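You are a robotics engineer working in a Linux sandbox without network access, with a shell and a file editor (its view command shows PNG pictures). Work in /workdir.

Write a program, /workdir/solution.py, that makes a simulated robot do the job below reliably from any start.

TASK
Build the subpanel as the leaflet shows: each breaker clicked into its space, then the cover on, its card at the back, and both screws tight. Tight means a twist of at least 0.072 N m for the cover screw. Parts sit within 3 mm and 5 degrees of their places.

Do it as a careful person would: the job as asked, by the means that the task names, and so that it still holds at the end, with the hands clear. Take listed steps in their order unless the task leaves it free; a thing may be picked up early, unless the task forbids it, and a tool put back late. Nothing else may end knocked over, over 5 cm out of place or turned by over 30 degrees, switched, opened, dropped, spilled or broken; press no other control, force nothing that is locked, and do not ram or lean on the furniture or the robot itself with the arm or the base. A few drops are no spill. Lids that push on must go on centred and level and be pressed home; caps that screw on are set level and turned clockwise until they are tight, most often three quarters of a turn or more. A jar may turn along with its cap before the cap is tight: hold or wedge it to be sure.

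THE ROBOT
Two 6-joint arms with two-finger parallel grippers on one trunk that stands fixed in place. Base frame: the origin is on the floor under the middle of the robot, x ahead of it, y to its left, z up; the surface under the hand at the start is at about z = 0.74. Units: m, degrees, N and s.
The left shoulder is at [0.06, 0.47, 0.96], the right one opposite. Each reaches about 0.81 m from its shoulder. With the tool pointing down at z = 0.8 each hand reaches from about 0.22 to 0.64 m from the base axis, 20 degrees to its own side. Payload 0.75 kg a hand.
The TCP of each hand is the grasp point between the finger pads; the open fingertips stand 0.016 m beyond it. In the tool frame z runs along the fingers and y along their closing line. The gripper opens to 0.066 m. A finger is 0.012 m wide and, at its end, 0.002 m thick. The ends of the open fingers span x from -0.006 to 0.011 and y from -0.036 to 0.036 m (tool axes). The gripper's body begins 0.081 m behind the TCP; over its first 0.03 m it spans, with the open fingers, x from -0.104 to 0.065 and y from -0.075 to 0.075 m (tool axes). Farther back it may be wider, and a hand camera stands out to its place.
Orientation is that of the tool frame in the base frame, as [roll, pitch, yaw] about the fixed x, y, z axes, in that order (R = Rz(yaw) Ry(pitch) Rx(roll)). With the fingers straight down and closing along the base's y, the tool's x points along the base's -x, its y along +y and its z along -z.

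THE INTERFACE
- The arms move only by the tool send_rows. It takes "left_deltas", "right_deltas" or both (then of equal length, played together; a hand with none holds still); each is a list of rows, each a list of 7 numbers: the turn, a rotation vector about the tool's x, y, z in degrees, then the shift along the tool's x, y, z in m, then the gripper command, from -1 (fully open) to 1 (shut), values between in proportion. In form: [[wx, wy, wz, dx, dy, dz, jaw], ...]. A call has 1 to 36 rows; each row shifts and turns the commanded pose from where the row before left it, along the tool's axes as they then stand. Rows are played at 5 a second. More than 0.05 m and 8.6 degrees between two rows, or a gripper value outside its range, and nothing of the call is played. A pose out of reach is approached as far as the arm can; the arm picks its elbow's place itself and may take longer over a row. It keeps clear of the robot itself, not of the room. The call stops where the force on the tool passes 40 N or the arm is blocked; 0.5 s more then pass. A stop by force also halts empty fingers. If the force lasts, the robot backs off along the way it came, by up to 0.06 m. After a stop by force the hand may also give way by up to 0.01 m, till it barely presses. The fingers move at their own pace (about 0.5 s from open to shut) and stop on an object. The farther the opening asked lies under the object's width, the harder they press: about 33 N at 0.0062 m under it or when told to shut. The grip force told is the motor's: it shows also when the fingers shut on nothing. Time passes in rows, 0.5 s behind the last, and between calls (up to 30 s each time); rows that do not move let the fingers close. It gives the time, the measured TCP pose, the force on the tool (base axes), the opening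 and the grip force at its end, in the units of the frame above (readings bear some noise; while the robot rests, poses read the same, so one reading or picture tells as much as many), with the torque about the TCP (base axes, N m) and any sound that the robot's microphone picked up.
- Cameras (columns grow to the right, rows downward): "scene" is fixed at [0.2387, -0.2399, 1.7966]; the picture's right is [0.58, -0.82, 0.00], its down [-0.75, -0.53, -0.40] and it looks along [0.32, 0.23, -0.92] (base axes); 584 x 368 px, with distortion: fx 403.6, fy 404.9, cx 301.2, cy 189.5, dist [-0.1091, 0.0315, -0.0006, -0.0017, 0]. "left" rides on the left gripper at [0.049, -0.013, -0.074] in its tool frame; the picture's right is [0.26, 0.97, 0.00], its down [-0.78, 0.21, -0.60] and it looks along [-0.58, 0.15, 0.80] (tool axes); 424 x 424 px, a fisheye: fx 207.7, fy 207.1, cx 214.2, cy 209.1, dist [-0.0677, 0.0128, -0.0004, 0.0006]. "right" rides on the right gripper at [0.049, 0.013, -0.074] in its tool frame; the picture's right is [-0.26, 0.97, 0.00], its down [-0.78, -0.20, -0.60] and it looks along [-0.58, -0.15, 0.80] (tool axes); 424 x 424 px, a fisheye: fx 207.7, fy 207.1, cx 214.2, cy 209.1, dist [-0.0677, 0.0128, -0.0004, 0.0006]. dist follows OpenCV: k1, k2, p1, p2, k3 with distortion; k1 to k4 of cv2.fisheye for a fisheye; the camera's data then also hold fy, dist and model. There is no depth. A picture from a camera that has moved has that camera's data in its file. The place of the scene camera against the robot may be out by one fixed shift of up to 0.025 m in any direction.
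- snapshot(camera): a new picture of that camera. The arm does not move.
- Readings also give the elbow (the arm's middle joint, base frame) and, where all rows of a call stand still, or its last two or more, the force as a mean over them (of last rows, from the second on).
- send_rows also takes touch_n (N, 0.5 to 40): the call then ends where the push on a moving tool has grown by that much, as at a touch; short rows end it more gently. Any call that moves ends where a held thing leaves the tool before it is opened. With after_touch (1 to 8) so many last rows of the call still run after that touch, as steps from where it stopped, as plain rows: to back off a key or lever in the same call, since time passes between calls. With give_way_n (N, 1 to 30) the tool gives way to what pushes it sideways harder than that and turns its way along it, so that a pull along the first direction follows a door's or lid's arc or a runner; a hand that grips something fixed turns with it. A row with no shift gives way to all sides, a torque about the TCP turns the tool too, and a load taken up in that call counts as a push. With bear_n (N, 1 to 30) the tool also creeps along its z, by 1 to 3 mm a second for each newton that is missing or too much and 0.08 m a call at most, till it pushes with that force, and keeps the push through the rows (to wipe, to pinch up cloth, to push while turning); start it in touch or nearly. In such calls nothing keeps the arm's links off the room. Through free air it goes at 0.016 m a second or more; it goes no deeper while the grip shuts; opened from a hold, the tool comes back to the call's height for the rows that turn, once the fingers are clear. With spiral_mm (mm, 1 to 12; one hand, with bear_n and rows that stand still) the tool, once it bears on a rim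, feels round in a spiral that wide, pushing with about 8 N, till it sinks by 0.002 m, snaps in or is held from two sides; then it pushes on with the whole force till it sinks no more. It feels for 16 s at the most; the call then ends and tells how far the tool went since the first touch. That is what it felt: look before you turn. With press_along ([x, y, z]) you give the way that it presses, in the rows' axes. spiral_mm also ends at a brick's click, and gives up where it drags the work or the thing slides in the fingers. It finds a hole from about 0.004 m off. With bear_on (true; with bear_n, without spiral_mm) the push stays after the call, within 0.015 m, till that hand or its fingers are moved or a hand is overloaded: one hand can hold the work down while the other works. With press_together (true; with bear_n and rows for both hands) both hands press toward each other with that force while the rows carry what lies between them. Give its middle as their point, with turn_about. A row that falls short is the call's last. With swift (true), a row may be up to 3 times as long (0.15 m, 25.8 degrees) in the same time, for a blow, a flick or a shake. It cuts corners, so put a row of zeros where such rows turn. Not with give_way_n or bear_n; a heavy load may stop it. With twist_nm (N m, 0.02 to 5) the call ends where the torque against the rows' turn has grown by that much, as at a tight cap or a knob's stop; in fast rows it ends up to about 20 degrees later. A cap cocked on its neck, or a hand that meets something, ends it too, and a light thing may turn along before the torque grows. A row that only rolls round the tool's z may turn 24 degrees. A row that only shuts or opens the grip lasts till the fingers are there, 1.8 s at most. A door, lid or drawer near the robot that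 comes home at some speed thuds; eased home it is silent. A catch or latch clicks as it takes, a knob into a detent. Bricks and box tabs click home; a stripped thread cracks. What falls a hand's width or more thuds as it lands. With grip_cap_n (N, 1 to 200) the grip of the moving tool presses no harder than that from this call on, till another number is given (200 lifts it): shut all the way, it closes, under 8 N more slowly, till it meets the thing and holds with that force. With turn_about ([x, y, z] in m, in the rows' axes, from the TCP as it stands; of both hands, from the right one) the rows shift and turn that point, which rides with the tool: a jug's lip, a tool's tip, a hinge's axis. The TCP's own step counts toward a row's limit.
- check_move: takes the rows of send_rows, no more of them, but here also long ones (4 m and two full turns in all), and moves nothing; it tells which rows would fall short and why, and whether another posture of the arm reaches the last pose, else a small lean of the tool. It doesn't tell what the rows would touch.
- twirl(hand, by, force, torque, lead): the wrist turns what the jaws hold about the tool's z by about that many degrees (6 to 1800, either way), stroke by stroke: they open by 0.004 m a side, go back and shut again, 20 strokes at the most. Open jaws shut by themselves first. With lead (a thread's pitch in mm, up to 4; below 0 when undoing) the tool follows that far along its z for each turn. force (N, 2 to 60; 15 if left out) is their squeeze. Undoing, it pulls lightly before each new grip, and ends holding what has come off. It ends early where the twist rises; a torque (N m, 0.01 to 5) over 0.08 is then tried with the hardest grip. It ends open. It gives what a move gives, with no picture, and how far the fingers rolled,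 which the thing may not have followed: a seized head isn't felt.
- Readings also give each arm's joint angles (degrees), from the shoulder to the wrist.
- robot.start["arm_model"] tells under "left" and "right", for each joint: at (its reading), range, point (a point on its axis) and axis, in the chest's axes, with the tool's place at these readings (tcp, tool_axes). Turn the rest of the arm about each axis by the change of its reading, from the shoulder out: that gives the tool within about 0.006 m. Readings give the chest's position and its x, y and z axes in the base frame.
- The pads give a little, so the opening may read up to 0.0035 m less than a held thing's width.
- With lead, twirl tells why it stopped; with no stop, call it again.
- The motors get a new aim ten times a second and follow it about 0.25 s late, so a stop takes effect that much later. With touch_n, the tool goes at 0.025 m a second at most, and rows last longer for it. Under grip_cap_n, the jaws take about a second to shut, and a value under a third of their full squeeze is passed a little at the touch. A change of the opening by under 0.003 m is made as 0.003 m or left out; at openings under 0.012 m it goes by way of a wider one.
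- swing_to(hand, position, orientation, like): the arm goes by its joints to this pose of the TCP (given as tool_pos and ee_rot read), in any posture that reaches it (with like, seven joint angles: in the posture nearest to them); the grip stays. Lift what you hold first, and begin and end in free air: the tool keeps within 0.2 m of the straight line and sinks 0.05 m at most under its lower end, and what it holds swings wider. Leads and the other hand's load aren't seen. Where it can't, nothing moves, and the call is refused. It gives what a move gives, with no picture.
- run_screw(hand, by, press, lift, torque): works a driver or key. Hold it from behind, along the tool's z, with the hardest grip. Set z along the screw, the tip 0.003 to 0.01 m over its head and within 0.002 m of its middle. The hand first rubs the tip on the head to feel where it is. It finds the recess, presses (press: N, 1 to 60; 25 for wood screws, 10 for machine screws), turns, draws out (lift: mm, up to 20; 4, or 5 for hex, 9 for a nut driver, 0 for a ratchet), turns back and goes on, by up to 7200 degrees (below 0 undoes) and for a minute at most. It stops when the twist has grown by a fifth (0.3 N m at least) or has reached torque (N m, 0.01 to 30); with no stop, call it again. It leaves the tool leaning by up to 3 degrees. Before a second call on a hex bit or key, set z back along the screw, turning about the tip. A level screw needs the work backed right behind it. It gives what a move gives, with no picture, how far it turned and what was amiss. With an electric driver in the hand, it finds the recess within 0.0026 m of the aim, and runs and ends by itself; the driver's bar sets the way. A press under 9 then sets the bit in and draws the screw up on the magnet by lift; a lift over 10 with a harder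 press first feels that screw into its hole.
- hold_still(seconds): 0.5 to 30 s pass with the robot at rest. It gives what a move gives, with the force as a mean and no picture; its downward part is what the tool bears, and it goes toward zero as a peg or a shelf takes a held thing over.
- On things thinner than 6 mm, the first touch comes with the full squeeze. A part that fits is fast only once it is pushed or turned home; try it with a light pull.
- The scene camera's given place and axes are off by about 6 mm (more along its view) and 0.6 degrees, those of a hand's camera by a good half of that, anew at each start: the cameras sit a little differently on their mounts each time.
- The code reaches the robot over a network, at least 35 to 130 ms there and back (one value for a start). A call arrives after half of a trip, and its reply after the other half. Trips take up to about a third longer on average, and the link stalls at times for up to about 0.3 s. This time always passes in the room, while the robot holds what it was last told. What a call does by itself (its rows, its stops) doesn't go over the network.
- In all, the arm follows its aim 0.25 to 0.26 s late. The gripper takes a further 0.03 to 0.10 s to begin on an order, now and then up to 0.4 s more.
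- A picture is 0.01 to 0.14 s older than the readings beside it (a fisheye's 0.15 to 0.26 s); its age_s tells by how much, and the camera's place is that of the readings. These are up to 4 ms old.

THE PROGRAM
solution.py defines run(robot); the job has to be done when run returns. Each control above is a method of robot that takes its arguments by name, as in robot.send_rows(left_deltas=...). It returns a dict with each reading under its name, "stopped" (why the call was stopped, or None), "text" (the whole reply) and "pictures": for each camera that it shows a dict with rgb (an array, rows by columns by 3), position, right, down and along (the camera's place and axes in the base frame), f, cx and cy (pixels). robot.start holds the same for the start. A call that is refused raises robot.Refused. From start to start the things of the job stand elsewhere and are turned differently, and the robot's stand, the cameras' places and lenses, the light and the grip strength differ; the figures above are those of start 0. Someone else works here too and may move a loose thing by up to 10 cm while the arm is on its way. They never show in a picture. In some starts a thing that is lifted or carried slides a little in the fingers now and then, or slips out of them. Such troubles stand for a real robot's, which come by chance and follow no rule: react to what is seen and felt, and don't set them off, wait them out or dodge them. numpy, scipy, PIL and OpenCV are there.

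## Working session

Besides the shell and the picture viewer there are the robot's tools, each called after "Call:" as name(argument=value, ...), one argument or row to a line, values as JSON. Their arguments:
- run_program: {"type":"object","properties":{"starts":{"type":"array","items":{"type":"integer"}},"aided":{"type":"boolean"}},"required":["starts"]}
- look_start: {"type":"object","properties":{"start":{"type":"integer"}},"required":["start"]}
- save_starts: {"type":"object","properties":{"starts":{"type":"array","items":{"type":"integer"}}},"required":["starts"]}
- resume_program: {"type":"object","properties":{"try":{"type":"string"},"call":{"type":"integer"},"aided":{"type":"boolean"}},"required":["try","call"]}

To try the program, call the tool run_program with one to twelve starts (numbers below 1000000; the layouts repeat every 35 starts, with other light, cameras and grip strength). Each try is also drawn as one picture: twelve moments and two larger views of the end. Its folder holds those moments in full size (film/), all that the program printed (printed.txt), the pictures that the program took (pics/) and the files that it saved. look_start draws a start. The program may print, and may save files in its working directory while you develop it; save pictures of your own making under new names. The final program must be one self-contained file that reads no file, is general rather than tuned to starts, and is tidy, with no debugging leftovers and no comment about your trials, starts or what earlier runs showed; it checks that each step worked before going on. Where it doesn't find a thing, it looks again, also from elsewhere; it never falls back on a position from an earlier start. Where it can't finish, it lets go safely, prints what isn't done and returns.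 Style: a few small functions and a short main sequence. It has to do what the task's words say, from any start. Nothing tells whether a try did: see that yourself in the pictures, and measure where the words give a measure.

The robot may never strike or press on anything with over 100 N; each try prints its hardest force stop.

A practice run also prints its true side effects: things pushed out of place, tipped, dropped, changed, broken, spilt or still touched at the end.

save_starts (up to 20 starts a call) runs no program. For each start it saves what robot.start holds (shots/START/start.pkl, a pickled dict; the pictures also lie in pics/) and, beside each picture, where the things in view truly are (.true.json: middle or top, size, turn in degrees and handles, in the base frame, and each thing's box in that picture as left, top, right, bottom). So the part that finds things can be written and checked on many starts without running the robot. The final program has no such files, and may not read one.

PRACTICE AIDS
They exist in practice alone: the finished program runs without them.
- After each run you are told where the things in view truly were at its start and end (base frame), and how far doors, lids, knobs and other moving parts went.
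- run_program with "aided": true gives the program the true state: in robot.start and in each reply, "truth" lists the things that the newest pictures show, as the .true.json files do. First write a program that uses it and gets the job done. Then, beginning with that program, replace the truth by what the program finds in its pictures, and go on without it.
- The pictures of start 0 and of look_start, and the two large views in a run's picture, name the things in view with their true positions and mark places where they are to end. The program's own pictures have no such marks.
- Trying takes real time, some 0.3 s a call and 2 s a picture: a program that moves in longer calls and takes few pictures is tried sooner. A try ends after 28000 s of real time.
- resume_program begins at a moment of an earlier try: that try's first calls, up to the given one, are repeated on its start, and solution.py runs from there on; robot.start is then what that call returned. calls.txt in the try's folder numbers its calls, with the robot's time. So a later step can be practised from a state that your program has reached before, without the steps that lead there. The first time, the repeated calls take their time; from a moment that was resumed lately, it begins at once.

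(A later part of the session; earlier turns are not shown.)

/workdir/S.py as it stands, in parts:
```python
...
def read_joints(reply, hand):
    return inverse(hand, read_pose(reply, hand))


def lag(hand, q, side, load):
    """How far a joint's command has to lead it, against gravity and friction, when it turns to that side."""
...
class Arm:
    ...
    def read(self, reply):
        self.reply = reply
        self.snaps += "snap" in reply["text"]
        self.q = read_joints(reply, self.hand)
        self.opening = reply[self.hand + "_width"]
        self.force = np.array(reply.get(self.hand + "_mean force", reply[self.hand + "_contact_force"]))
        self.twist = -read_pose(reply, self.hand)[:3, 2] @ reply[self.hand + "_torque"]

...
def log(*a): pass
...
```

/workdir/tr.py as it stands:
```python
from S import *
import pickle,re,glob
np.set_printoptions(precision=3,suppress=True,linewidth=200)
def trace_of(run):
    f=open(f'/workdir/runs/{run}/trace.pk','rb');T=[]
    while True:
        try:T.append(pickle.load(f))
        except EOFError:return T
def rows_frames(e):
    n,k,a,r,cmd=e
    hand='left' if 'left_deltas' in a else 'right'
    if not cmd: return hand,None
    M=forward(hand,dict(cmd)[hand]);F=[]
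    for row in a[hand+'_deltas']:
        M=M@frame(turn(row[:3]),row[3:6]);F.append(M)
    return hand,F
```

```bash
cd /workdir && cat > t_tap3.py <<'E'
from tr import *
np.set_printoptions(precision=2)
R=[]
for p in sorted(glob.glob('runs/053*')):
    run=p.split('/')[1];T={e[0]:e for e in trace_of(run)}
    L=open(p+'/log.txt').read().split('\n')
    for i,l in enumerate(L):
        if '  feel ' in l:
            n=int(L[i-1].split()[0][1:]) if 'aimed' in L[i-1] else None
            if n is None: continue
            q=[read_joints(T[n+k][3],'right') for k in (-1,0,1,3)] if T[n-1][1]!='snapshot' else None
            c=dict(T[n+1][4])['right']
            lead=c-q[1]-lag('right',q[1],0,0)
            R.append(np.r_[lead,q[2]-q[1],q[3]-q[1]])
            if len(R)%3==0: print(run[9:],'lead',lead,'d1',q[2]-q[1],'d3',q[3]-q[1])
R=np.array(R)
for j in range(6):
    A=np.c_[R[:,j],np.ones(len(R))];s=np.linalg.lstsq(A,R[:,12+j],rcond=None)[0]
    print(j,'slope,off',s,'std d1',R[:,6+j].std().round(3),'d3',R[:,12+j].std().round(3),'resid',(R[:,12+j]-A@s).std().round(3),'lead std',R[:,j].std().round(2))
E
python3 t_tap3.py
```

```text
141 lead [-0.34  0.87 -0.7  -0.69  1.01  0.61] d1 [ 0.04  0.41  0.02 -0.14 -0.09 -0.05] d3 [-0.09  0.93 -0.11 -0.05  0.04 -0.  ]
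142 lead [-0.04  0.46  1.13  0.23 -0.36 -0.15] d1 [ 0.01  0.08  0.28  0.02 -0.49 -0.35] d3 [-0.01  0.67 -0.03  0.03  0.12 -0.11]
143 lead [-0.31  0.2   0.16 -0.19 -0.35 -0.42] d1 [ 0.02  0.11 -0.6   0.04  0.19 -0.33] d3 [ 0.01  0.34 -0.55 -0.    0.1  -0.43]
144 lead [ 0.13  1.03  0.05  0.54 -0.07 -0.19] d1 [ 0.07  0.32 -0.02  0.33 -0.01 -0.22] d3 [ 0.1   0.54  0.2   0.31 -0.14  0.08]
145 lead [-0.14  0.3  -0.1  -0.21  0.79  0.77] d1 [ 0.02  0.39  0.   -0.26  0.01  0.04] d3 [ 0.04  0.66  0.07 -0.32  0.02  0.1 ]
146 lead [-0.46  1.23  0.94  0.91 -0.14 -0.92] d1 [-0.03  0.12 -0.01  0.31  0.13 -0.53] d3 [-0.01  0.4   0.02  0.33 -0.08 -0.64]
148 lead [ 0.51 -0.69 -0.61 -0.66  0.99  0.8 ] d1 [ 0.31  0.43 -0.   -0.05 -0.21 -0.23] d3 [ 0.32  0.75 -0.02 -0.12 -0.13 -0.14]
148 lead [ 0.37  0.36 -1.08 -0.46  0.52  1.33] d1 [ 0.05  0.19 -0.11  0.11 -0.2  -0.11] d3 [ 0.11  0.64 -0.43  0.05 -0.03  0.08]
149 lead [ 0.48  0.38 -0.05  0.67  0.16  0.72] d1 [ 0.02  0.13  0.19  0.02 -0.19  0.02] d3 [ 0.01  0.69  0.29  0.06 -0.21  0.26]
149 lead [ 0.5   0.17 -0.05  1.04  0.55  0.34] d1 [ 0.2   0.3   0.08  0.31 -0.16 -0.29] d3 [ 0.09  0.94  0.07  0.46 -0.08 -0.38]
150 lead [-0.01  0.99 -0.49 -0.57  0.49  0.6 ] d1 [ 0.27  0.27  0.11 -0.36 -0.11 -0.01] d3 [ 0.31  0.69  0.14 -0.29 -0.05 -0.03]
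150 lead [-0.11  0.49 -0.52 -0.16  1.06  0.21] d1 [ 0.17  0.3  -0.09 -0.03  0.15 -0.27] d3 [ 0.25  0.61 -0.14 -0.15  0.19 -0.24]
151 lead [-0.25  0.57  0.3   0.49  0.4   0.07] d1 [-0.27  0.52  0.08  0.27  0.02 -0.38] d3 [-0.34  0.76  0.19  0.08 -0.04 -0.16]
0 slope,off [0.12 0.03] std d1 0.113 d3 0.129 resid 0.122 lead std 0.33
1 slope,off [0.02 0.55] std d1 0.145 d3 0.24 resid 0.24 lead std 0.45
2 slope,off [0.23 0.04] std d1 0.197 d3 0.253 resid 0.22 lead std 0.54
3 slope,off [ 0.16 -0.01] std d1 0.171 d3 0.169 resid 0.149 lead std 0.48
4 slope,off [ 0.03 -0.03] std d1 0.145 d3 0.116 resid 0.115 lead std 0.48
5 slope,off [ 0.24 -0.16] std d1 0.251 d3 0.229 resid 0.195 lead std 0.5
```

```bash
cd /workdir && rm -f v/a.png && OMP_NUM_THREADS=1 python3 vw.py 053_start146 3 0 1.1 98 105 112 119 126 && echo ok
```

```text
ok
```

View /workdir/v/a.png

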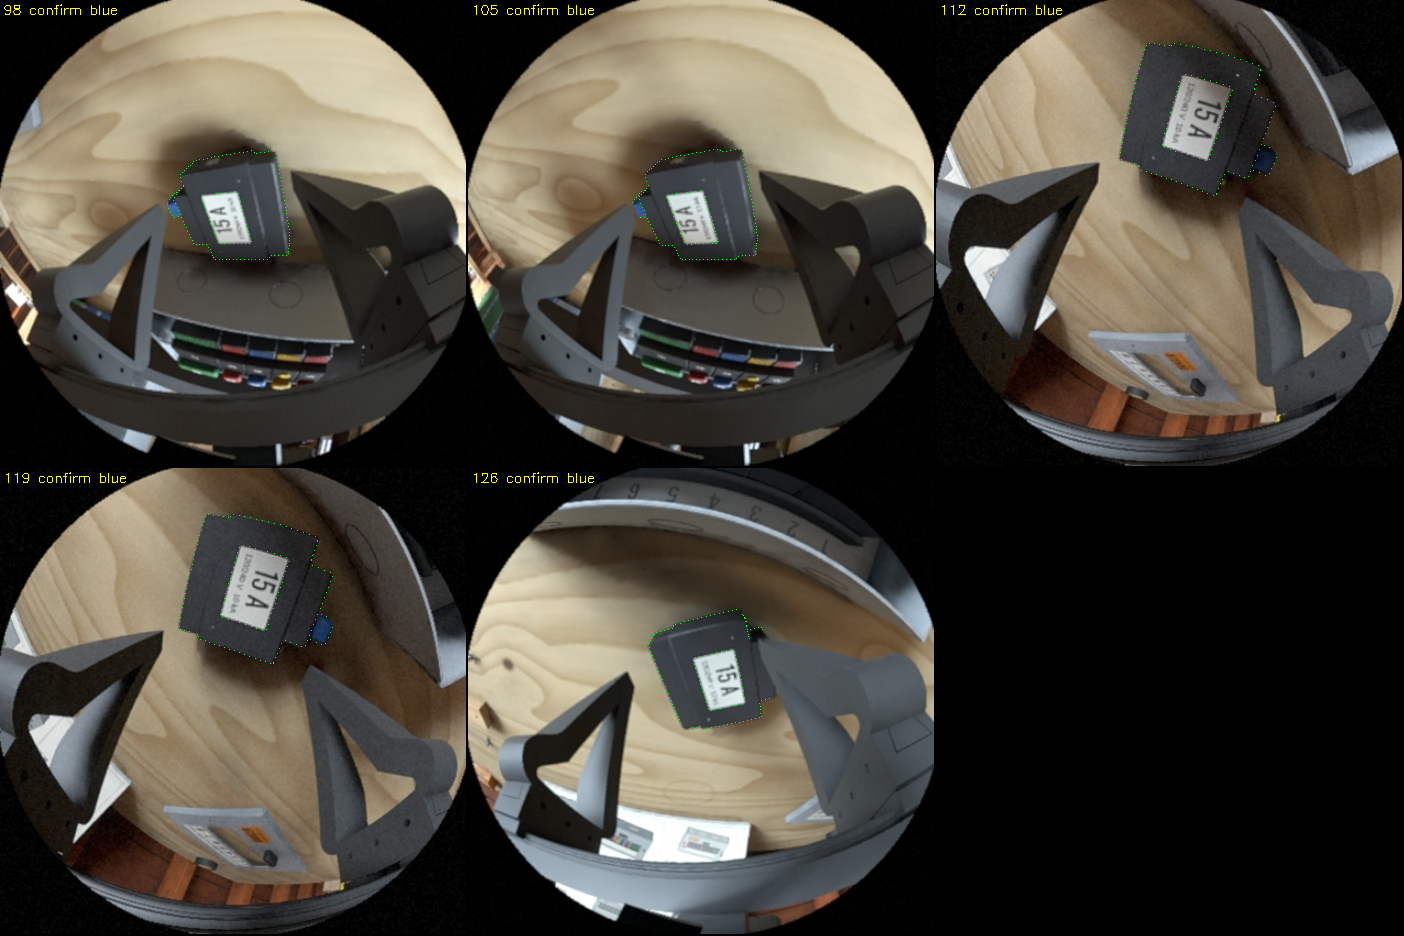

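```bash
cd /workdir && grep -H -E "\] taken (red|blue|green|yellow)" runs/04[6-9]*/log.txt runs/05*/log.txt | awk '{w=$5; if (w<0.041||w>0.0455) print}' | sed 's/runs.//; s/.log.txt:/ /' | cut -c1-120; grep -h -E "\] taken (red|blue|green|yellow)" runs/05*/log.txt | wc -l
```

```text
046_start35 [141 290s] taken green 0.0596 [-1.7 -0.8  0.1 -0.2  0.2  0.2]
046_start35 [657 1260s] taken blue 0.0 [-1.1 -1.6  0.1 -0.9 -0.4 -0.3]
046_start35 [765 1487s] taken blue 0.0592 [-1.3  0.6 -1.   0.2  0.3 -0.2]
046_start36 [170 366s] taken green 0.0597 [ 1.4  0.7  1.5  0.2 -1.   0. ]
046_start42 [187 378s] taken green 0.0596 [-1.7 -1.  -0.6 -0.3  0.2  0.2]
046_start42 [875 1732s] taken red 0.0238 [-1.1 -0.8 -1.  -0.3  0.2  0. ]
046_start46 [684 1338s] taken blue 0.0593 [-0.9  0.1 -3.2  0.4 -0.4  0.2]
046_start46 [874 1723s] taken red 0.0593 [ 0.9 -0.5  1.7  0.1 -0.1  0.1]
046_start47 [175 354s] taken green 0.0596 [ 1.   0.3  1.2  0.7 -0.7 -0. ]
046_start53 [109 234s] taken blue 0.0593 [-1.1 -0.5 -1.4 -0.2  0.   0. ]
046_start54 [179 353s] taken green 0.0598 [-0.7  0.9  1.6  0.8 -0.3  0.3]
046_start64 [301 610s] taken green 0.0596 [-1.5  1.3 -0.   1.1  0.9 -0. ]
048_start70 [143 288s] taken green 0.0595 [-1.4  0.6 -0.3 -0.2  0.  -0.2]
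048_start72 [660 1324s] taken yellow 0.0469 [ 0.3 -0.9  0.   0.1 -0.5 -0.3]
048_start72 [769 1551s] taken yellow 0.0 [-3.7  3.9 -8.5  1.1  0.6 -0.2]
048_start72 [874 1764s] taken yellow 0.0594 [ 1.2 -0.6  0.6  0.3  0.1 -0.1]
048_start72 [1078 2210s] taken red 0.0594 [-1.4 -0.1 -1.   0.2  0.   0.3]
048_start73 [228 473s] taken green 0.0594 [-0.2 -0.5  1.2 -0.1 -0.6 -0.3]
048_start75 [110 229s] taken blue 0.0592 [ 0.2  2.7 -0.9  0.7 -0.3  1.3]
048_start79 [170 347s] taken green 0.0595 [-0.3  0.1 -1.6  0.3  0.4 -0. ]
048_start80 [149 303s] taken red 0.0596 [-1.   0.5 -1.1  0.3  0.3 -0.1]
048_start80 [182 370s] taken green 0.0596 [-0.5  0.4 -0.2 -0.1  0.1  0.1]
048_start83 [108 228s] taken green 0.0594 [-1.3  0.8  0.3 -0.4  0.   0.1]
048_start84 [431 803s] taken red 0.0592 [-1.1  0.2  1.4 -0.7  0.2  0. ]
048_start85 [188 392s] taken green 0.0595 [ 0.6 -0.7  0.3 -0.2  0.3 -0.2]
048_start86 [880 1706s] taken red 0.0594 [-1.  -0.7 -0.  -0.2 -0.   0.3]
048_start87 [169 371s] taken green 0.0597 [-1.8 -0.7  0.3 -0.1  0.1  0.2]
048_start87 [498 964s] taken red 0.0238 [-0.2 -0.1  0.   0.2 -0.1  0. ]
048_start88 [128 276s] taken blue 0.0592 [-1.2 -0.5 -1.2 -0.1  0.3  0.1]
049_start73 [203 418s] taken yellow 0.0594 [-0.6  1.7 -0.6 -0.3  0.1  0.2]
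049_start84 [195 405s] taken red 0.0592 [ 1.1  0.5 -1.2  0.2 -0.9  0.1]
049_start87 [583 1156s] taken red 0.0238 [-0.3 -1.1  1.  -0.1  0.2 -0. ]
050_start49 [189 404s] taken red 0.0593 [-0.4  0.7 -0.5 -0.2 -0.3  0. ]
050_start84 [192 403s] taken red 0.0592 [-1.2  0.6 -0.9  0.1  0.2  0. ]
051_start38 [233 491s] taken yellow 0.0593 [-0.8  0.7  1.4  0.5 -0.6  0.4]
051_start49 [188 398s] taken red 0.0593 [-1.4  0.1  0.5 -0.4  0.2  0. ]
051_start79 [522 1044s] taken yellow 0.0238 [-1.5 -2.4 -0.6  0.1  0.1 -0.3]
051_start80 [252 505s] taken red 0.0596 [-1.2  0.3 -0.3  0.2  0.   0. ]
051_start85 [814 1718s] taken blue 0.0239 [ 0.1 -0.3  1.2  0.5  0.1 -0. ]
051_start87 [677 1406s] taken red 0.0241 [ 1.   0.4  1.8  0.  -0.4 -0. ]
051_start88 [108 231s] taken blue 0.0592 [-1.7 -0.6 -1.   0.1  0.4 -0.2]
051_start91 [107 221s] taken blue 0.0594 [-1.2  0.2 -0.4 -0.2  0.  -0. ]
052_start124 [199 388s] taken green 0.0595 [-1.9 -0.9 -1.  -0.5  0.3  0.4]
052_start125 [550 1114s] taken green 0.0612 [-0.4 -0.  -0.6 -0.1 -0.5  0.2]
052_start125 [669 1351s] taken green 0.0629 [ 0.8  1.   0.1 -1.3  0.3  0. ]
052_start126 [108 227s] taken blue 0.0592 [-3.  -0.7 -0.3 -0.4  0.3  0.3]
052_start126 [857 1638s] taken red 0.024 [ 0.3 -1.3  0.7  0.  -0.3 -0.2]
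052_start126 [967 1862s] taken red 0.024 [-0.4 -0.2  0.4 -0.3 -0.   0.1]
052_start127 [139 295s] taken red 0.0594 [ 0.5 -1.5 -0.1 -0.   0.1 -0.1]
052_start127 [187 389s] taken green 0.0597 [-1.2 -0.8 -1.  -1.1 -0.3 -0.2]
052_start127 [559 1090s] taken yellow 0.0627 [-2.8  1.3 -0.8  1.8  0.5  0. ]
052_start130 [286 590s] taken green 0.0595 [-1.4  0.4 -0.7 -0.3 -0.   0. ]
052_start132 [128 269s] taken yellow 0.0594 [ 0.7  0.9  1.   0.1  0.1 -0.3]
052_start132 [207 404s] taken green 0.0597 [-0.5 -0.7 -0.3  1.4 -0.1  0.3]
052_start135 [279 545s] taken green 0.0596 [-0.6 -0.5  0.  -0.1 -0.6 -0. ]
052_start136 [161 338s] taken red 0.0592 [-0.5 -0.4 -0.5  0.3  0.1  0.1]
053_start140 [139 282s] taken green 0.0597 [-2.7 -0.5 -1.2  0.   0.4 -0.1]
053_start141 [202 389s] taken green 0.0597 [-1.1 -1.5 -1.1 -0.2  0.3 -0.2]
053_start142 [473 930s] taken red 0.0592 [ 0.2  0.2  0.3 -0.2  0.3  0.1]
053_start143 [224 491s] taken green 0.0596 [-1.1  0.   1.  -1.3 -0.9 -0.3]
053_start143 [351 724s] taken yellow 0.0596 [-1.7 -0.3  0.4  0.2  0.3 -0.2]
053_start143 [474 981s] taken yellow 0.0616 [-0.5 -0.1 -0.5  0.1  0.3  0. ]
053_start145 [107 229s] taken blue 0.0593 [-2.1  0.4 -0.1 -0.1 -0.1 -0. ]
053_start146 [421 900s] taken green 0.0596 [-0.3 -1.1  0.2 -0.3  0.   0.1]
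053_start146 [800 1611s] taken blue 0.0 [-4.5 -1.6 -5.5 -0.5  0.5  0.8]
053_start146 [908 1838s] taken blue 0.0 [-5.3 -1.9 -5.  -0.7  0.7  0.4]
053_start146 [1016 2065s] taken blue 0.0474 [-1.9  1.5 -1.   0.5  0.  -0.2]
053_start146 [1128 2296s] taken blue 0.0474 [-1.3 -0.4 -1.  -0.2  0.3  0.1]
053_start146 [1237 2520s] taken blue 0.0592 [ 0.2  0.3  1.2  0.1 -0.2 -0.1]
053_start147 [188 389s] taken green 0.0596 [ 0.6  0.2  1.4 -0.  -0.   0. ]
053_start148 [860 1643s] taken blue 0.0616 [-1.1  0.3 -0.4 -0.1  0.2  0.3]
053_start148 [875 1669s] taken blue 0.0593 [-0.7  1.  -0.2  0.1  0.2 -0.1]
053_start149 [169 358s] taken green 0.0597 [-0.7  0.5  1.6  0.5  0.1 -0.1]
053_start150 [156 333s] taken red 0.0595 [-2.3  1.7 -0.9  0.5  0.3  0. ]
053_start150 [190 404s] taken green 0.0597 [-1.8 -0.5 -0.6  0.1  0.3 -0.3]
053_start151 [836 1656s] taken blue 0.0594 [-1.4  0.2  0.5  0.   0.2  0.1]
053_start151 [915 1805s] taken red 0.0612 [ 0.4  0.4 -0.1 -0.  -0.3 -0.2]
053_start151 [931 1840s] taken red 0.0594 [-2.3  0.6  0.3  0.2  0.1 -0.1]
626
```

```bash
cd /workdir && echo 141; awk -F'[][ ]' '$2>=703 && $2<=995' runs/053_start141/log.txt | grep -v -E "aimed|facing|confirm box" | sed -E "s/\('(box|cover|leaflet|driver|stand)', array\([^)]*\)\) ?//g; s/array//g" | awk '{k=$3" "$4" "$5; if(k!=p)print; p=k}' | cut -c1-170; echo 148;  awk -F'[][ ]' '$2>=1297 && $2<=1352' runs/053_start148/log.txt | grep twirl;  echo 147; awk -F'[][ ]' '$2>=720 && $2<=735 || $2>=1005 && $2<=1115' runs/053_start147/log.txt | grep -E "twirl|!!|pinched" | cut -c1-150; echo 143; awk -F'[][ ]' '$2>=1068 && $2<=1095 || $2>=1228 && $2<=1440 || $2>=1855 && $2<=1866' runs/053_start143/log.txt | grep -v -E "aimed|facing|confirm box" | sed -E "s/\('(box|cover|leaflet|driver|stand)', array\([^)]*\)\) ?//g; s/array//g"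 | awk '{k=$3" "$4" "$5; if(k!=p)print; p=k}' | cut -c1-170
```

```text
141
[703 1303s]   feel -0.9,-1.8,5.0/1.6 -1.5,-1.2,3.6/1.2 -1.1,-1.4,2.9/3.0 -0.9,-1.6,2.9/2.7 -1.5,-1.3,2.8/2.8 -1.0,-1.4,2.7/3.3 -0.8,-1.6,2.6/5.5 -0.3,0.3,0.1/0.9 -0.1,-0.
[707 1308s] entered screw   v133
[723 1335s] twirl [1.9 0.3 4.1] 0.0 None [ 2.  -0.7  4.1] -0.01 
[736 1351s] twirl [2.3 1.7 4.3] 0.0 None [ 3.5 -0.3  4. ] 0.05 
[737 1353s]    !! send_rows  right hand out of reach, approached as far as the arm can: row 1 (row 1: the arm can't take that pose from this posture; short by 0.0 m and 3
[752 1372s] twirl [2.1 3.3 3.3] 0.0 None [ 2.9 -0.9  3.3] 0.05 
[753 1373s]    !! send_rows  right hand out of reach, approached as far as the arm can: row 1 (row 1: the arm can't take that pose from this posture; short by 0.0 m and 3
[764 1387s]    !! send_rows stopped in row 3 (right hand): the force on the tool passed its limit at 44 N (the readings are from after the stop); the commanded pose is no
[768 1392s] twirl [1.6 0.1 2.5] 0.0 None [ 3.1 -1.3  2.5] -0.01 
[773 1399s] run down screw 0  v139
[773 1399s] SETBACK the screw is not in its hole
[864 1582s] inspect screw 0.7189 [ -24.3    9.     0.     0.    -0.  -161. ] v140
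[873 1603s] inspect screw 0.0073 [  8.9  -1.7  -0.    0.    0.  -37.2] v143
[882 1626s] inspect screw 0.0273 [2.7 0.9 0.  0.  0.  6. ] v146
[891 1646s] inspect screw 0.0207 [2.8 0.6 0.  0.  0.  7.4] v149
[900 1663s] on cover screw 0.2903  v152
[909 1684s] surveyed ('holder', ([ 0.598, -0.335,  0.75 ])) ('screw', ([ 0.497, -0.327,  0.744]))
[919 1708s] twirl [-0.7 -0.2 -0.7] 0.0 None [-1.7 -0.9 -1.4] -0.01 
[928 1719s] twirl [0.4 0.1 0.8] 0.0 None [ 0.3 -1.6  0.6] 0.08 
[938 1732s] twirl [0.3 0.6 1.3] 0.0 None [ 1.4 -1.1  1.3] 0.02 
[948 1745s]    !! send_rows stopped in row 3 (right hand): the torque grew by the amount asked; the commanded pose is now the measured one
[948 1745s] twirl [-0.  -0.6 -0.9] 0.0075 9 [-0.5 -1.2 -1.4] 0.01  the torque grew by the amount
[960 1770s] twirl [0.3 0.6 0.3] 0.0078 300 [ 0.6 -4.2 -0.2] 0.01 
[975 1802s] twirl [0.3 0.2 1.4] 0.0078 299 [0.1 0.9 0.8] 0.01 
[988 1834s] twirl [-0.4  0.4 -0.5] 0.0078 300 [-0.2  0.5 -1.3] 0.01 
[994 1848s] run down screw 908.0877  v166
[994 1848s] CHECKPOINT in-1
148
[1316 2551s] twirl [0.8 1.4 3.3] 0.0 None [ 2.  -2.2  3.5] 0.03 
[1326 2570s] twirl [-0.2  0.2  0. ] 0.008 299 [ 1.1 -1.4 -0.7] 0.01 
[1335 2597s] twirl [0.7 0.3 0.2] 0.0078 299 [ 1.5 -0.9 -0.6] 0.03 
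[1346 2624s] twirl [-0.3  0.5  0.7] 0.0078 299 [ 0.8 -1.4  0. ] 0.03 
147
[733 1486s] pinched screw 0.0  v127
[1006 2093s] twirl [ 0.5 -0.2 -0.3] 0.0073 299 [ 0.8 -0.  -1. ] 0.04 
[1019 2116s]    !! send_rows stopped in row 5 (right hand): the force on the tool passed its limit at 40 N (the readings are from after the stop); the
[1019 2116s] twirl [ 0.2 -0.4  0.4] 0.0067 20 [-0.4  1.   1.2] 0.0  the force on the tool passed 
[1027 2127s]    !! send_rows stopped in row 3 (right hand): the force on the tool passed its limit at 40 N (the readings are from after the stop); the
[1033 2137s]    !! send_rows stopped in row 11 (right hand): the held thing left the tool; the commanded pose is now the measured one
[1033 2137s] twirl [-0.4  0.2  0.4] 0.0 91 [ 4.1 -4.7 -0.5] -0.02 : the held thing left the tool
[1056 2174s] twirl [ 0.2  0.1 -0.5] 0.0076 300 [ 0.3  0.1 -0.5] -0.01 
[1068 2203s] twirl [ 0.1  0.5 -0.4] 0.0076 300 [ 0.4  0.2 -1. ] 0.0 
[1082 2236s] twirl [-0.5 -0.4 -0.4] 0.0074 300 [-0.4 -1.  -0.7] 0.02 
[1095 2265s] twirl [ 0.3 -0.3  0.3] 0.0076 300 [ 0.3 -0.  -0.6] 0.03 
[1110 2293s]    !! send_rows stopped in row 16 (right hand): the force on the tool passed its limit at 40 N (the readings are from after the stop); th
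[1110 2293s] twirl [-1.1 -0.  -0.2] 0.0 112 [-0.5  1.2  1.6] -0.01 : the force on the tool passed
143
[1068 2239s] run down screw 897.9013  v152
[1068 2239s] CHECKPOINT in-1
[1080 2276s] inspect screw 0.7419 [-0.3 -0.2 -0.  -0.   0.   9.4] v153
[1087 2288s] pinched screw 0.0  v156
[1088 2291s] taken screw 0.0 [  0.8   1.1 -15.7   0.2  -0.4  -0.1]
[1088 2291s] SETBACK the screw is not in the fingers
[1228 2606s]   feel -0.7,-1.8,4.0/0.9 -0.9,-1.6,3.0/1.8 -0.3,-2.0,3.0/5.3 -1.2,-1.9,3.0/4.1 -0.3,-2.0,3.0/4.2 -2.6,-1.7,2.8/3.8 -1.8,-1.0,2.8/3.3 -1.5,-1.9,2.9/3.1 -1.0,-
[1245 2649s] inspect screw 0.5863 [ 0.5  2.1  0.   0.  -0.  -2.9] v166
[1250 2695s] shoved screw [-0.09  0.  ] [-1.8401 -0.2959 -0.7673  0.0256  0.0859  0.1065] [ 4.88 -0.38 -3.9 ]
[1339 2877s] inspect screw 0.6234 [-1.  -0.3 -0.   0.   0.  -1.4] v169
[1339 2877s] surveyed ('holder', ([ 0.659, -0.453,  0.75 ])) ('screw', ([ 0.431, -0.456,  0.744]))
[1348 2901s] inspect screw 0.6409 [ 0.4 -0.3  0.  -0.   0.   1.4] v172
[1355 2916s] pinched screw 0.008  v175
[1356 2918s] taken screw 0.008 [  0.8   0.2 -15.6   0.3  -0.5   0.2]
[1374 2959s] inspect screw 0.6368 [ 2.2  0.9 -0.   0.  -0.  -1.3] v176
[1383 2983s] inspect screw 0.6921 [ 0.3  0.1  0.  -0.   0.   0.6] v179
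[1391 2998s] pinched screw 0.008  v182
[1392 3001s] taken screw 0.008 [  0.4   0.1 -16.1   0.1  -0.    0.1]
[1433 3122s]   feel -1.2,-3.6,6.6/0.9 -1.3,-3.5,5.8/1.2 -1.2,-3.1,4.3/1.5 -0.3,-3.0,3.3/2.1 -0.2,-3.1,3.3/1.6 -0.1,-3.3,3.3/3.0 -1.8,-3.2,3.2/4.5 -1.5,-3.8,3.2/4.7 -1.4,-
[1855 4093s] surveyed ('holder', ([ 0.66 , -0.454,  0.75 ]))
[1855 4093s] CHECKPOINT down
[1861 4132s] confirm driver 0.4623 [-0.6 -1.8 -0.2 -0.  -0.  -0.6] v230
[1864 4137s] taken driver 0.0264 [ 0.8  0.2  1.4  0.2 -0.1 -0. ]
[1865 4140s]    !! send_rows stopped in row 13 (right hand): the force on the tool passed its limit at 40 N (the readings are from after the stop); the commanded pose is 
[1865 4140s] SETBACK the right arm was stopped on its way
```

```bash
cd /workdir && grep -h -E "\] taken (red|blue|green|yellow|cover|driver)" runs/05*/log.txt | sed -E 's/.*taken ([a-z]+) ([0-9.]+) \[(.*)\]/\1 \2 \3/' | awk '{d=sqrt($3*$3+$4*$4+$5*$5); if(d>4.2) print $1,$2,d}'; grep -h " blocked " runs/05*/log.txt | cut -c1-140
```

```text
driver 0.0306 7.71816
red 0.0434 5.33479
yellow 0.0433 4.47437
red 0.0432 7.12531
driver 0.0326 4.23438
blue 0.0432 4.7613
blue 0.0 7.28423
blue 0.0 7.52994
red 0.0432 5.15461
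[143 321s] blocked [-5.5297  0.8893 -9.1446  0.4681  1.4496 -0.6669] [ 0.97  4.39 30.16]
[335 674s] blocked [ -8.7849   1.2555 -16.3657  -1.5878   1.6697   0.0971] [ 9.06 -4.03 20.1 ]
[443 898s] blocked [ -8.1768  -0.1252 -17.209   -0.9524   2.8187   0.5142] [13.53  1.62 20.32]
[864 1686s] blocked [ 1.2476  0.6467 -1.8599 -0.4437  0.3453 -0.0298] [ 0.57 -1.77  4.52]
[1541 3163s] blocked [-0.0573  1.6512 -0.6629  0.0557  0.2772  0.3014] [-6.61 -1.89  2.86]
```

```bash
cd /workdir && wc -l src/*.py && cat src/b_arm.py
```

```text
   194 src/a_geom.py
   193 src/b_arm.py
   113 src/c_calib.py
   158 src/d_shapes.py
    84 src/e_fit.py
   267 src/f_find.py
    92 src/f_hunt.py
   204 src/g_plan.py
   312 src/h_act.py
   214 src/i_arrange.py
    76 src/j_breakers.py
   134 src/k_cover.py
   153 src/l_screws.py
   248 src/m_driver.py
    18 src/n_main.py
     7 src/z_dev.py
  2467 total


# ---------------------------------------------------------------- arm control

OPEN = 0.066
CREEP = 10
POSE_WEIGHT = np.array([1000, 1000, 700, 0.5, 0.5, 0.6])
SWING, LIFT, ROLL = np.eye(6)[[0, 1, 5]]
JOINT_SETS = np.array(list(itertools.product((0.0, 1.0), repeat=6)))[1:]
COMPLIANCE = np.array([0.3, 0.16, 0.14, 1.0, 1.0, 1.0])
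JOINT_JUMP = np.array([0.06, 0.12, 0.14, 0.17, 0.25, 0.2])


def read_pose(reply, hand):
    angles = Rotation.from_euler("xyz", reply[hand + "_ee_rot"], degrees=True)
    return frame(angles.as_matrix(), reply[hand + "_tool_pos"])


def read_joints(reply, hand):
    return inverse(hand, read_pose(reply, hand))


def lag(hand, q, side, load):
    """How far a joint's command has to lead it, against gravity and friction, when it turns to that side."""
    elbow, wrist, tool = links(hand, q)
    out = rot(Z, q[0])[:, 0]
    masses = np.array([0.3 * SHOULDER[hand] + 0.7 * elbow, 0.45 * elbow + 0.55 * wrist,
                       wrist + 0.075 * tool[:3, 2]]) @ out
    shoulder = np.array([7.5, 7.5, 7.5 + 2 * load]) @ (masses - SHOULDER[hand] @ out)
    forearm = 7.5 * np.sum(masses[1:] - elbow @ out)
    sag = np.array([0, -0.18 * shoulder, -0.12 * forearm, 0, 0, 0])
    return sag + side * np.array([0.2, 0.54 + 0.085 * abs(shoulder), 0.48, 0.26, 0.28, 0.24])


def between(A, B, step=0.01, degrees=3):
    """Frames on the straight way from A to B."""
    way = gap(A, B)
    count = int(max(norm(way[:3]) / step, norm(way[3:]) / degrees)) + 1
    return [nudged(A, way * k / count) for k in range(1, count + 1)]


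class Arm:
    """One arm: `tool` is its true tool frame, `q` its joints as read and `command` what its motors were told."""

    def __init__(self, robot, hand):
        self.robot, self.hand, self.jaw, self.load, self.snaps, self.holding = robot, hand, -1.0, 0.0, 0, None
        self.mount = inv(read_pose(robot.start, hand)) @ camera_frame(robot.start["pictures"][hand])
        self.error, self.bias, self.side = np.zeros(12), np.zeros(6), np.ones(6)
        self.read(robot.start)
        self.command, self.unsure, self.parked, self.blocked = self.q, True, False, []
        self.carried, self.swivelled = (), False

    def read(self, reply):
        self.reply = reply
        self.snaps += "snap" in reply["text"]
        self.q = read_joints(reply, self.hand)
        self.opening = reply[self.hand + "_width"]
        self.force = np.array(reply.get(self.hand + "_mean force", reply[self.hand + "_contact_force"]))
        self.twist = -read_pose(reply, self.hand)[:3, 2] @ reply[self.hand + "_torque"]

    @property
    def tool(self):
        return forward(self.hand, self.q + self.error[:6])

    def joints_for(self, M):
        return inverse(self.hand, M) - self.error[:6]

    def sync(self):
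        """Sets the command outright, after a call that has changed it by an unknown amount."""
        self.command, self.unsure = self.q + lag(self.hand, self.q, self.side, self.load) + self.bias, False
        M = forward(self.hand, self.command)
        angles = Rotation.from_matrix(M[:3, :3]).as_euler("xyz", degrees=True)
        mirror = [-1, 1, 1, 1, -1, 1, -1] if self.hand == "left" else 1
        with contextlib.suppress(self.robot.Refused):
            self.read(self.robot.swing_to(hand=self.hand, position=M[:3, 3].tolist(), orientation=angles.tolist(),
                                          like=(np.insert(self.command, 2, 0) * mirror).tolist()))

    def send(self, commands, **options):
        """Plays joint commands as rows; False if the call was stopped."""
        rows, last = [], forward(self.hand, self.command)
        for q in commands:
            for M in between(last, forward(self.hand, q), 0.048, 8.4):
                step, last = inv(last) @ M, M
                rows.append((np.r_[rotvec(step), step[:3, 3], self.jaw].tolist(), M))
        for first in range(0, len(rows), 36):
            steps, frames = zip(*rows[first:first + 36])
            try:
                self.read(self.robot.send_rows(**{self.hand + "_deltas": list(steps)}, **options))
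            except self.robot.Refused as refusal:
                log("REFUSED", refusal)
                return False
            self.command = inverse(self.hand, frames[-1])
            if self.reply["stopped"] or "out of reach" in self.reply["text"]:
                self.command = self.q + lag(self.hand, self.q, self.side, self.load) + self.bias
                self.unsure = True
                return False
        return True

    def follow(self, path, extra=0.0, free=True, wait=2, **options):
        """Takes the joints along a path. In free air it also learns what is left of their lag."""
        commands, at, run = [self.command], self.q.copy(), np.zeros(6)
        for q in path:
            moving = abs(q - at) > 0.04
            side = np.where(moving, np.sign(q - at), self.side)
            run = run * (side == self.side) + moving * abs(q - at)
            at, self.side = np.where(moving, q, at), side
            commands.append(np.where(moving, q + lag(self.hand, q, side, self.load) + self.bias + extra, commands[-1]))
        done = self.send(commands[1:] + commands[-1:] * wait, **options)
        if done and free:
            self.bias += np.where(run > 0.5, 0.45, 0) * np.clip(at - self.q, -1, 1)
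        return done

    def line(self, M, step=0.01, **options):
        """Goes straight to a tool frame. A long roll comes first, since its shorter way may lead past the wrist's end."""
        spin = self.joints_for(M)[5] - self.q[5]
        if abs(spin) > 120:
            self.follow([self.q + ROLL * angle for angle in np.linspace(0, spin, 9)[1:]])
        return self.follow([self.joints_for(F) for F in between(self.tool, M, step, 300 * step)], **options)

    def jacobian(self, point=np.eye(4)):
        """The shift (m) and turn of a point on the tool for a degree of each joint."""
        moved = [forward(self.hand, self.q + self.error[:6] + step) for step in np.eye(6) * 0.01]
        return np.array([gap(self.tool @ point, M @ point) for M in moved]).T * 100

    def dip(self, way, slack=0.0, point=np.eye(4)):
        """Raises or lowers a point on the tool with the shoulder alone; gives by how much that joint fell short."""
        goal = self.q + LIFT * way / self.jacobian(point)[2, 1]
        self.follow(np.linspace(self.q, goal, 3)[1:], slack, free=False)
        return slack + LIFT * (goal - self.q)

    def above(self, M, height, point=np.eye(4)):
        """The tool frame at some height from which the shoulder alone leads down to M."""
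        return forward(self.hand, inverse(self.hand, M) + LIFT * height / self.jacobian(point)[2, 1])

    def aim(self, M, heights, point, weight):
        """Comes down by these heights on a way that the shoulder alone will take on to M; gives that joint's slack."""
        for _ in range(3):
            self.line(self.above(M, heights[0], point), 0.006)
            slack, way = 0.0, self.jacobian(point)[:, 1]
            for height in heights[1:]:
                slack = self.dip(height + gap(self.tool @ point, M @ point)[2], slack, point)
            aside = np.diag(weight) @ (np.eye(6) - np.outer(way / way[2], np.eye(6)[2]))
            self.rest(CREEP)
            self.settle(M, 0.6, 8, point, aside, JOINT_SETS[JOINT_SETS[:, 1] == 0], CREEP)
            log("aimed", (aside @ gap(M @ point, self.tool @ point)).round(1), round(1000 * gap(M @ point, self.tool @ point)[2], 1), slack[1].round(2))
            miss = gap(M @ point, self.tool @ point)
            if norm(aside[:2] @ miss) < 1.0 and miss[2] > heights[-1] / 2:
                break
        return slack

    def press(self, path, force):
        """Aims at tool frames one after the other while it leans on with a force."""
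        torque, commands, last = np.degrees(force @ self.jacobian()[:3]), [], self.q
        for M in path:
            q = self.joints_for(M)
            side = np.where(abs(q - last) > 0.1, np.sign(q - last), np.clip(torque, -1, 1))
            commands.append(q + lag(self.hand, q, side, self.load) + self.bias + COMPLIANCE * torque)
            last = q
        return self.send(commands + commands[-1:] * 2)

    def settle(self, M, within=0.8, tries=8, point=np.eye(4), weight=np.diag(POSE_WEIGHT), sets=JOINT_SETS, wait=2):
        """Brings the tool to within so many mm of a frame, turning as few of the sticky joints as will do."""
        extra = np.zeros(6)
        for _ in range(tries):
            miss = weight @ gap(self.tool @ point, M @ point)
            if norm(miss[:2]) < within and abs(miss[2]) < 1.5 * within and norm(miss[3:]) < max(0.8, within / 2):
                break
            J = weight @ self.jacobian(point)
            steps = np.linalg.pinv(J * sets[:, None, :]) @ miss
            cost = ((steps @ J.T - miss) ** 2).sum(1) + sets @ (JOINT_JUMP * norm(J, axis=0)) ** 2
            goal = self.q + steps[cost.argmin()]
            self.follow([goal], extra, False, wait)
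            extra += 0.6 * (goal - self.q) * sets[cost.argmin()]
        return norm(gap(self.tool, M)[:3]) * 1000

    def grip(self, opening, **options):
        self.jaw = 1 - 2 * opening / OPEN
        self.send([self.command] * 2, **options)
        return self.opening

    def picture(self):
        return self.robot.snapshot(camera=self.hand)["pictures"][self.hand]

    def view(self, picture):
        view = View(picture, self.hand, inverse(self.hand, camera_frame(picture) @ inv(self.mount)), self.opening)
        posed(view, self.mount, self.error)
        return view

    def rest(self, rows=3):
        self.send([self.command] * rows)

    def look(self):
        return self.view(self.picture())
```

```bash
cd /workdir && cat src/l_screws.py
```

```text
# ---------------------------------------------------------------- the screws

NARROW = 0.014
PITCH = 0.0008
STARTED, DOWN_AT = 800, 2700
TAPS = np.array([0, -0.8, 0, 1.2, -1.5]) / 1000
RUBS = np.array([0, -1, -2, -3, -2, -1, 0, 1, 2, 3, 4, 2, 0]) * 0.00055
WAG = np.outer(np.sin(np.radians([*range(30, 361, 30), 0, 0, 0])), ROLL)
UPRIGHT = (1000, 1000, 0, 0.3, 0.3, 0.1)


def over_hole(shop, grip, side):
    """A screw's frame in the box, tip on the cover's face, for which the right hand has room and leans across its arm."""
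    arm, box, options = shop.right, shop.one("box"), []
    for yaw in range(0, 360, 5):
        M = box.pose @ hole(side) @ frame(rot(Z, yaw)) @ grip.frame
        if reaches(arm, lifted(M, 0.02), 5) and reaches(arm, lifted(M, -0.01), 5):
            room = hand_at(lifted(M, -0.009), NARROW).room(shop.named("box", "stand", "leaflet"), 0.002)
            options.append((-room, strain(arm, M) + 150 * abs(M[:2, 2] @ unit(M[:2, 3] - SHOULDER[arm.hand][:2])), yaw))
    if not options or min(options)[0] > 0.002:
        raise Setback("the hand does not reach the screw hole")
    log("facing", min(options), arm.joints_for(box.pose @ hole(side) @ frame(rot(Z, min(options)[2])) @ grip.frame))
    return hole(side) @ frame(rot(Z, min(options)[2]))


def screw_grip(shop, screw, others, margin=0.003):
    """A grip from which the right hand's camera looks along the screw, or None."""
    grips = [grip for grip in (grips_for(screw) if upright(screw) else screw_grips(43))[1::2]
             if reaches(shop.right, screw.pose @ grip.frame, 1000 * margin) and can_grip(shop.right, screw, grip, others, margin)]
    return min(grips, key=lambda grip: strain(shop.right, screw.pose @ grip.frame), default=None)


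def fetch_screw(shop):
    """A screw that lies fit to be taken, with the grip for it."""
    for _ in range(6):
        screws = shop.named("screw")
        for screw in screws:
            grip = screw_grip(shop, screw, shop.others(screw))
            if grip:
                return screw, grip
        if not (any(move(shop, screw, [None], screw_grip, home={"left": (0.5, 0), "right": (0.46, -0.42)}) for screw in screws)
                or any(make_room(shop, screw) for screw in screws) or any(shove(shop, screw) for screw in screws)):
            break
    raise Setback("no screw can be taken")


def feel_in(arm, M, point):
    """Lowers a held screw till it bears lightly and rubs its tip over the hole, line by line; tells whether it went in."""
    arm.aim(M, (0.025, 0.016, 0.008), point, UPRIGHT)
    J, command, start, rubs, forces, T = arm.jacobian(point), arm.command.copy(), arm.q[0], list(RUBS), [], []
    onward, side, bearing = unit(M[:3, 2] * [1, 1, 0]), np.sign(J[:2, 0] @ M[:2, 2]), 0
    for _ in range(45):
        height, before = gap(M @ point, arm.tool @ point)[2], bearing
        bearing = forces[-1] - min(np.median(forces[:3]), 3) if height < 0.004 and forces else 0
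        entered = height < -0.0042 and max(bearing, before) < 2.5
        if entered or not rubs or bearing > (2.5 if height < -0.0032 and len(rubs) < len(RUBS) - 2 else 7):
            break
        if bearing < 1.8 or height < -0.0035 and bearing < 4:
            command -= LIFT * np.clip(height / 4, 0.0006, 0.0015) / J[2, 1]
        else:
            goal = start + side * rubs.pop(0) / norm(J[:2, 0])
            command[0] = goal + 0.2 * np.sign(goal - arm.q[0]) + arm.bias[0]
        arm.send(command + (10 if height > -0.003 else 6) * WAG)
        forces.append(arm.force[2])
        at = 1000 * gap(M @ point, arm.tool @ point)[:3]
        T.append("%.1f,%.1f,%.1f/%.1f" % (at @ onward, at @ np.cross(Z, onward), at[2], forces[-1]))
    log("  feel", *T, len(rubs))
    return entered


def offer_screw(shop, screw, grip, side, across):
    """Brings the held screw over its hole, feels it in and lets go; tells whether it went in."""
    arm, box = shop.right, shop.one("box")
    place, point = lifted(over_hole(shop, grip, side) @ grip.frame, -0.0022), inv(grip.frame)
    travel(shop, arm, lifted(box.pose @ place, 0.027), [(screw, grip)])
    sight_in(shop, arm, screw, grip)
    advance(arm, lifted(box.pose @ place, 0.014), 0.004)
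    sight_in(shop, arm, screw, grip)
    M = shift(*across * unit(np.cross(Z, (box.pose @ place)[:3, 2]))) @ box.pose @ place
    if not feel_in(arm, M, point):
        arm.dip(0.016 + gap(arm.tool, M)[2], point=point)
        return False
    arm.line(lifted(M, -0.0075), 0.001, free=False)
    check_hold(arm, screw, grip)
    let_go(arm, grip._replace(opening=NARROW))
    note(shop, arm.look(), screw.at(box.pose @ hole(side) @ shift(0, 0, -0.011)), "entered")
    return True


def enter_screw(shop, side):
    """Sets a screw into a hole. A miss shifts it in the fingers, so it is then laid down and taken afresh."""
    for across in TAPS:
        screw, planned = fetch_screw(shop)
        grip = take(shop, shop.right, screw, planned)
        check_hold(shop.right, screw, planned)
        if offer_screw(shop, screw, grip, side, across):
            return shop.things.remove(screw)
        put_back(shop, shop.right, *shop.right.holding)
    raise Setback("the screw does not find its hole")


def twirl(arm, M):
    """Comes down on a screw's head, turns it clockwise and goes back; gives the angle, None if no head was felt."""
    arm.settle(arm.above(M, arm.tool[2, 3] - M[2, 3]), 1.0, 3)
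    slack = arm.dip(M[2, 3] + 0.004 - arm.tool[2, 3])
    arm.dip(M[2, 3] - arm.tool[2, 3], slack)
    arm.settle(M, 0.8, 4)
    a = gap(M, arm.tool)[:3] * 1000
    start, angle, slack = arm.q[5], None, 0.0
    if abs(arm.grip(0) - 0.0075) < 0.002:
        arm.send([arm.command + ROLL * step for step in range(50, 301, 50)], twist_nm=0.09)
        angle = arm.q[5] - start
    log("twirl", a.round(1), arm.opening, angle and round(angle), (gap(M, arm.tool)[:3] * 1000).round(1), round(arm.twist, 2), (arm.reply["stopped"] or "")[30:60])
    arm.grip(NARROW)
    for _ in range(4):
        if arm.tool[2, 3] < M[2, 3] + 0.006:
            slack = arm.dip(M[2, 3] + 0.009 - arm.tool[2, 3], slack)
    arm.follow([arm.q + ROLL * back for back in np.linspace(0, arm.joints_for(M)[5] - arm.q[5], 8)[1:]])
    return angle


def run_down(shop, side, turned, enough):
    """Turns a screw on with the fingertips, at most till its head meets the cover; tells whether there was one in the hole."""
    arm, box, stops, misses = shop.right, shop.one("box"), 0, 0

    def over(height):
        return pointing(arm.hand, (box.pose @ hole(side))[:3, 3] + (TIP[2, 3] + height) * Z, roll=-150)
    arm.grip(NARROW)
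    travel(shop, arm, over(0.03))
    confirm(shop, arm.look(), box)
    advance(arm, over(0.013))
    while turned < enough and stops < (2 if turned > 1900 else 4) and misses < 4:
        confirm(shop, arm.look(), box)
        angle = twirl(arm, over(max(0.0013, 0.004 - PITCH * turned / 360 - 0.001 * misses)))
        if angle is None:
            misses += 1
        else:
            turned, stops = turned + angle, stops + (angle < 280)
    arm.line(over(0.04))
    note(shop, arm.look(), Thing("screw", SCREW, box.pose @ hole(side) @ shift(0, 0, -0.0185)), "run down", turned)
    return turned > STARTED or stops > 1


def start_screw(shop, side):
    """Gets a screw into one hole and a few turns down. One that is seen nowhere may stand in the hole already."""
    if not (missing(shop, ["screw"]) and run_down(shop, side, 0, STARTED)):
        enter_screw(shop, side)
        if not run_down(shop, side, 0, STARTED):
            raise Setback("the screw is not in its hole")
    shop.screws[side] = "started"
    shop.kit.remove(next(part for part in shop.kit if part.name == "screw"))
```

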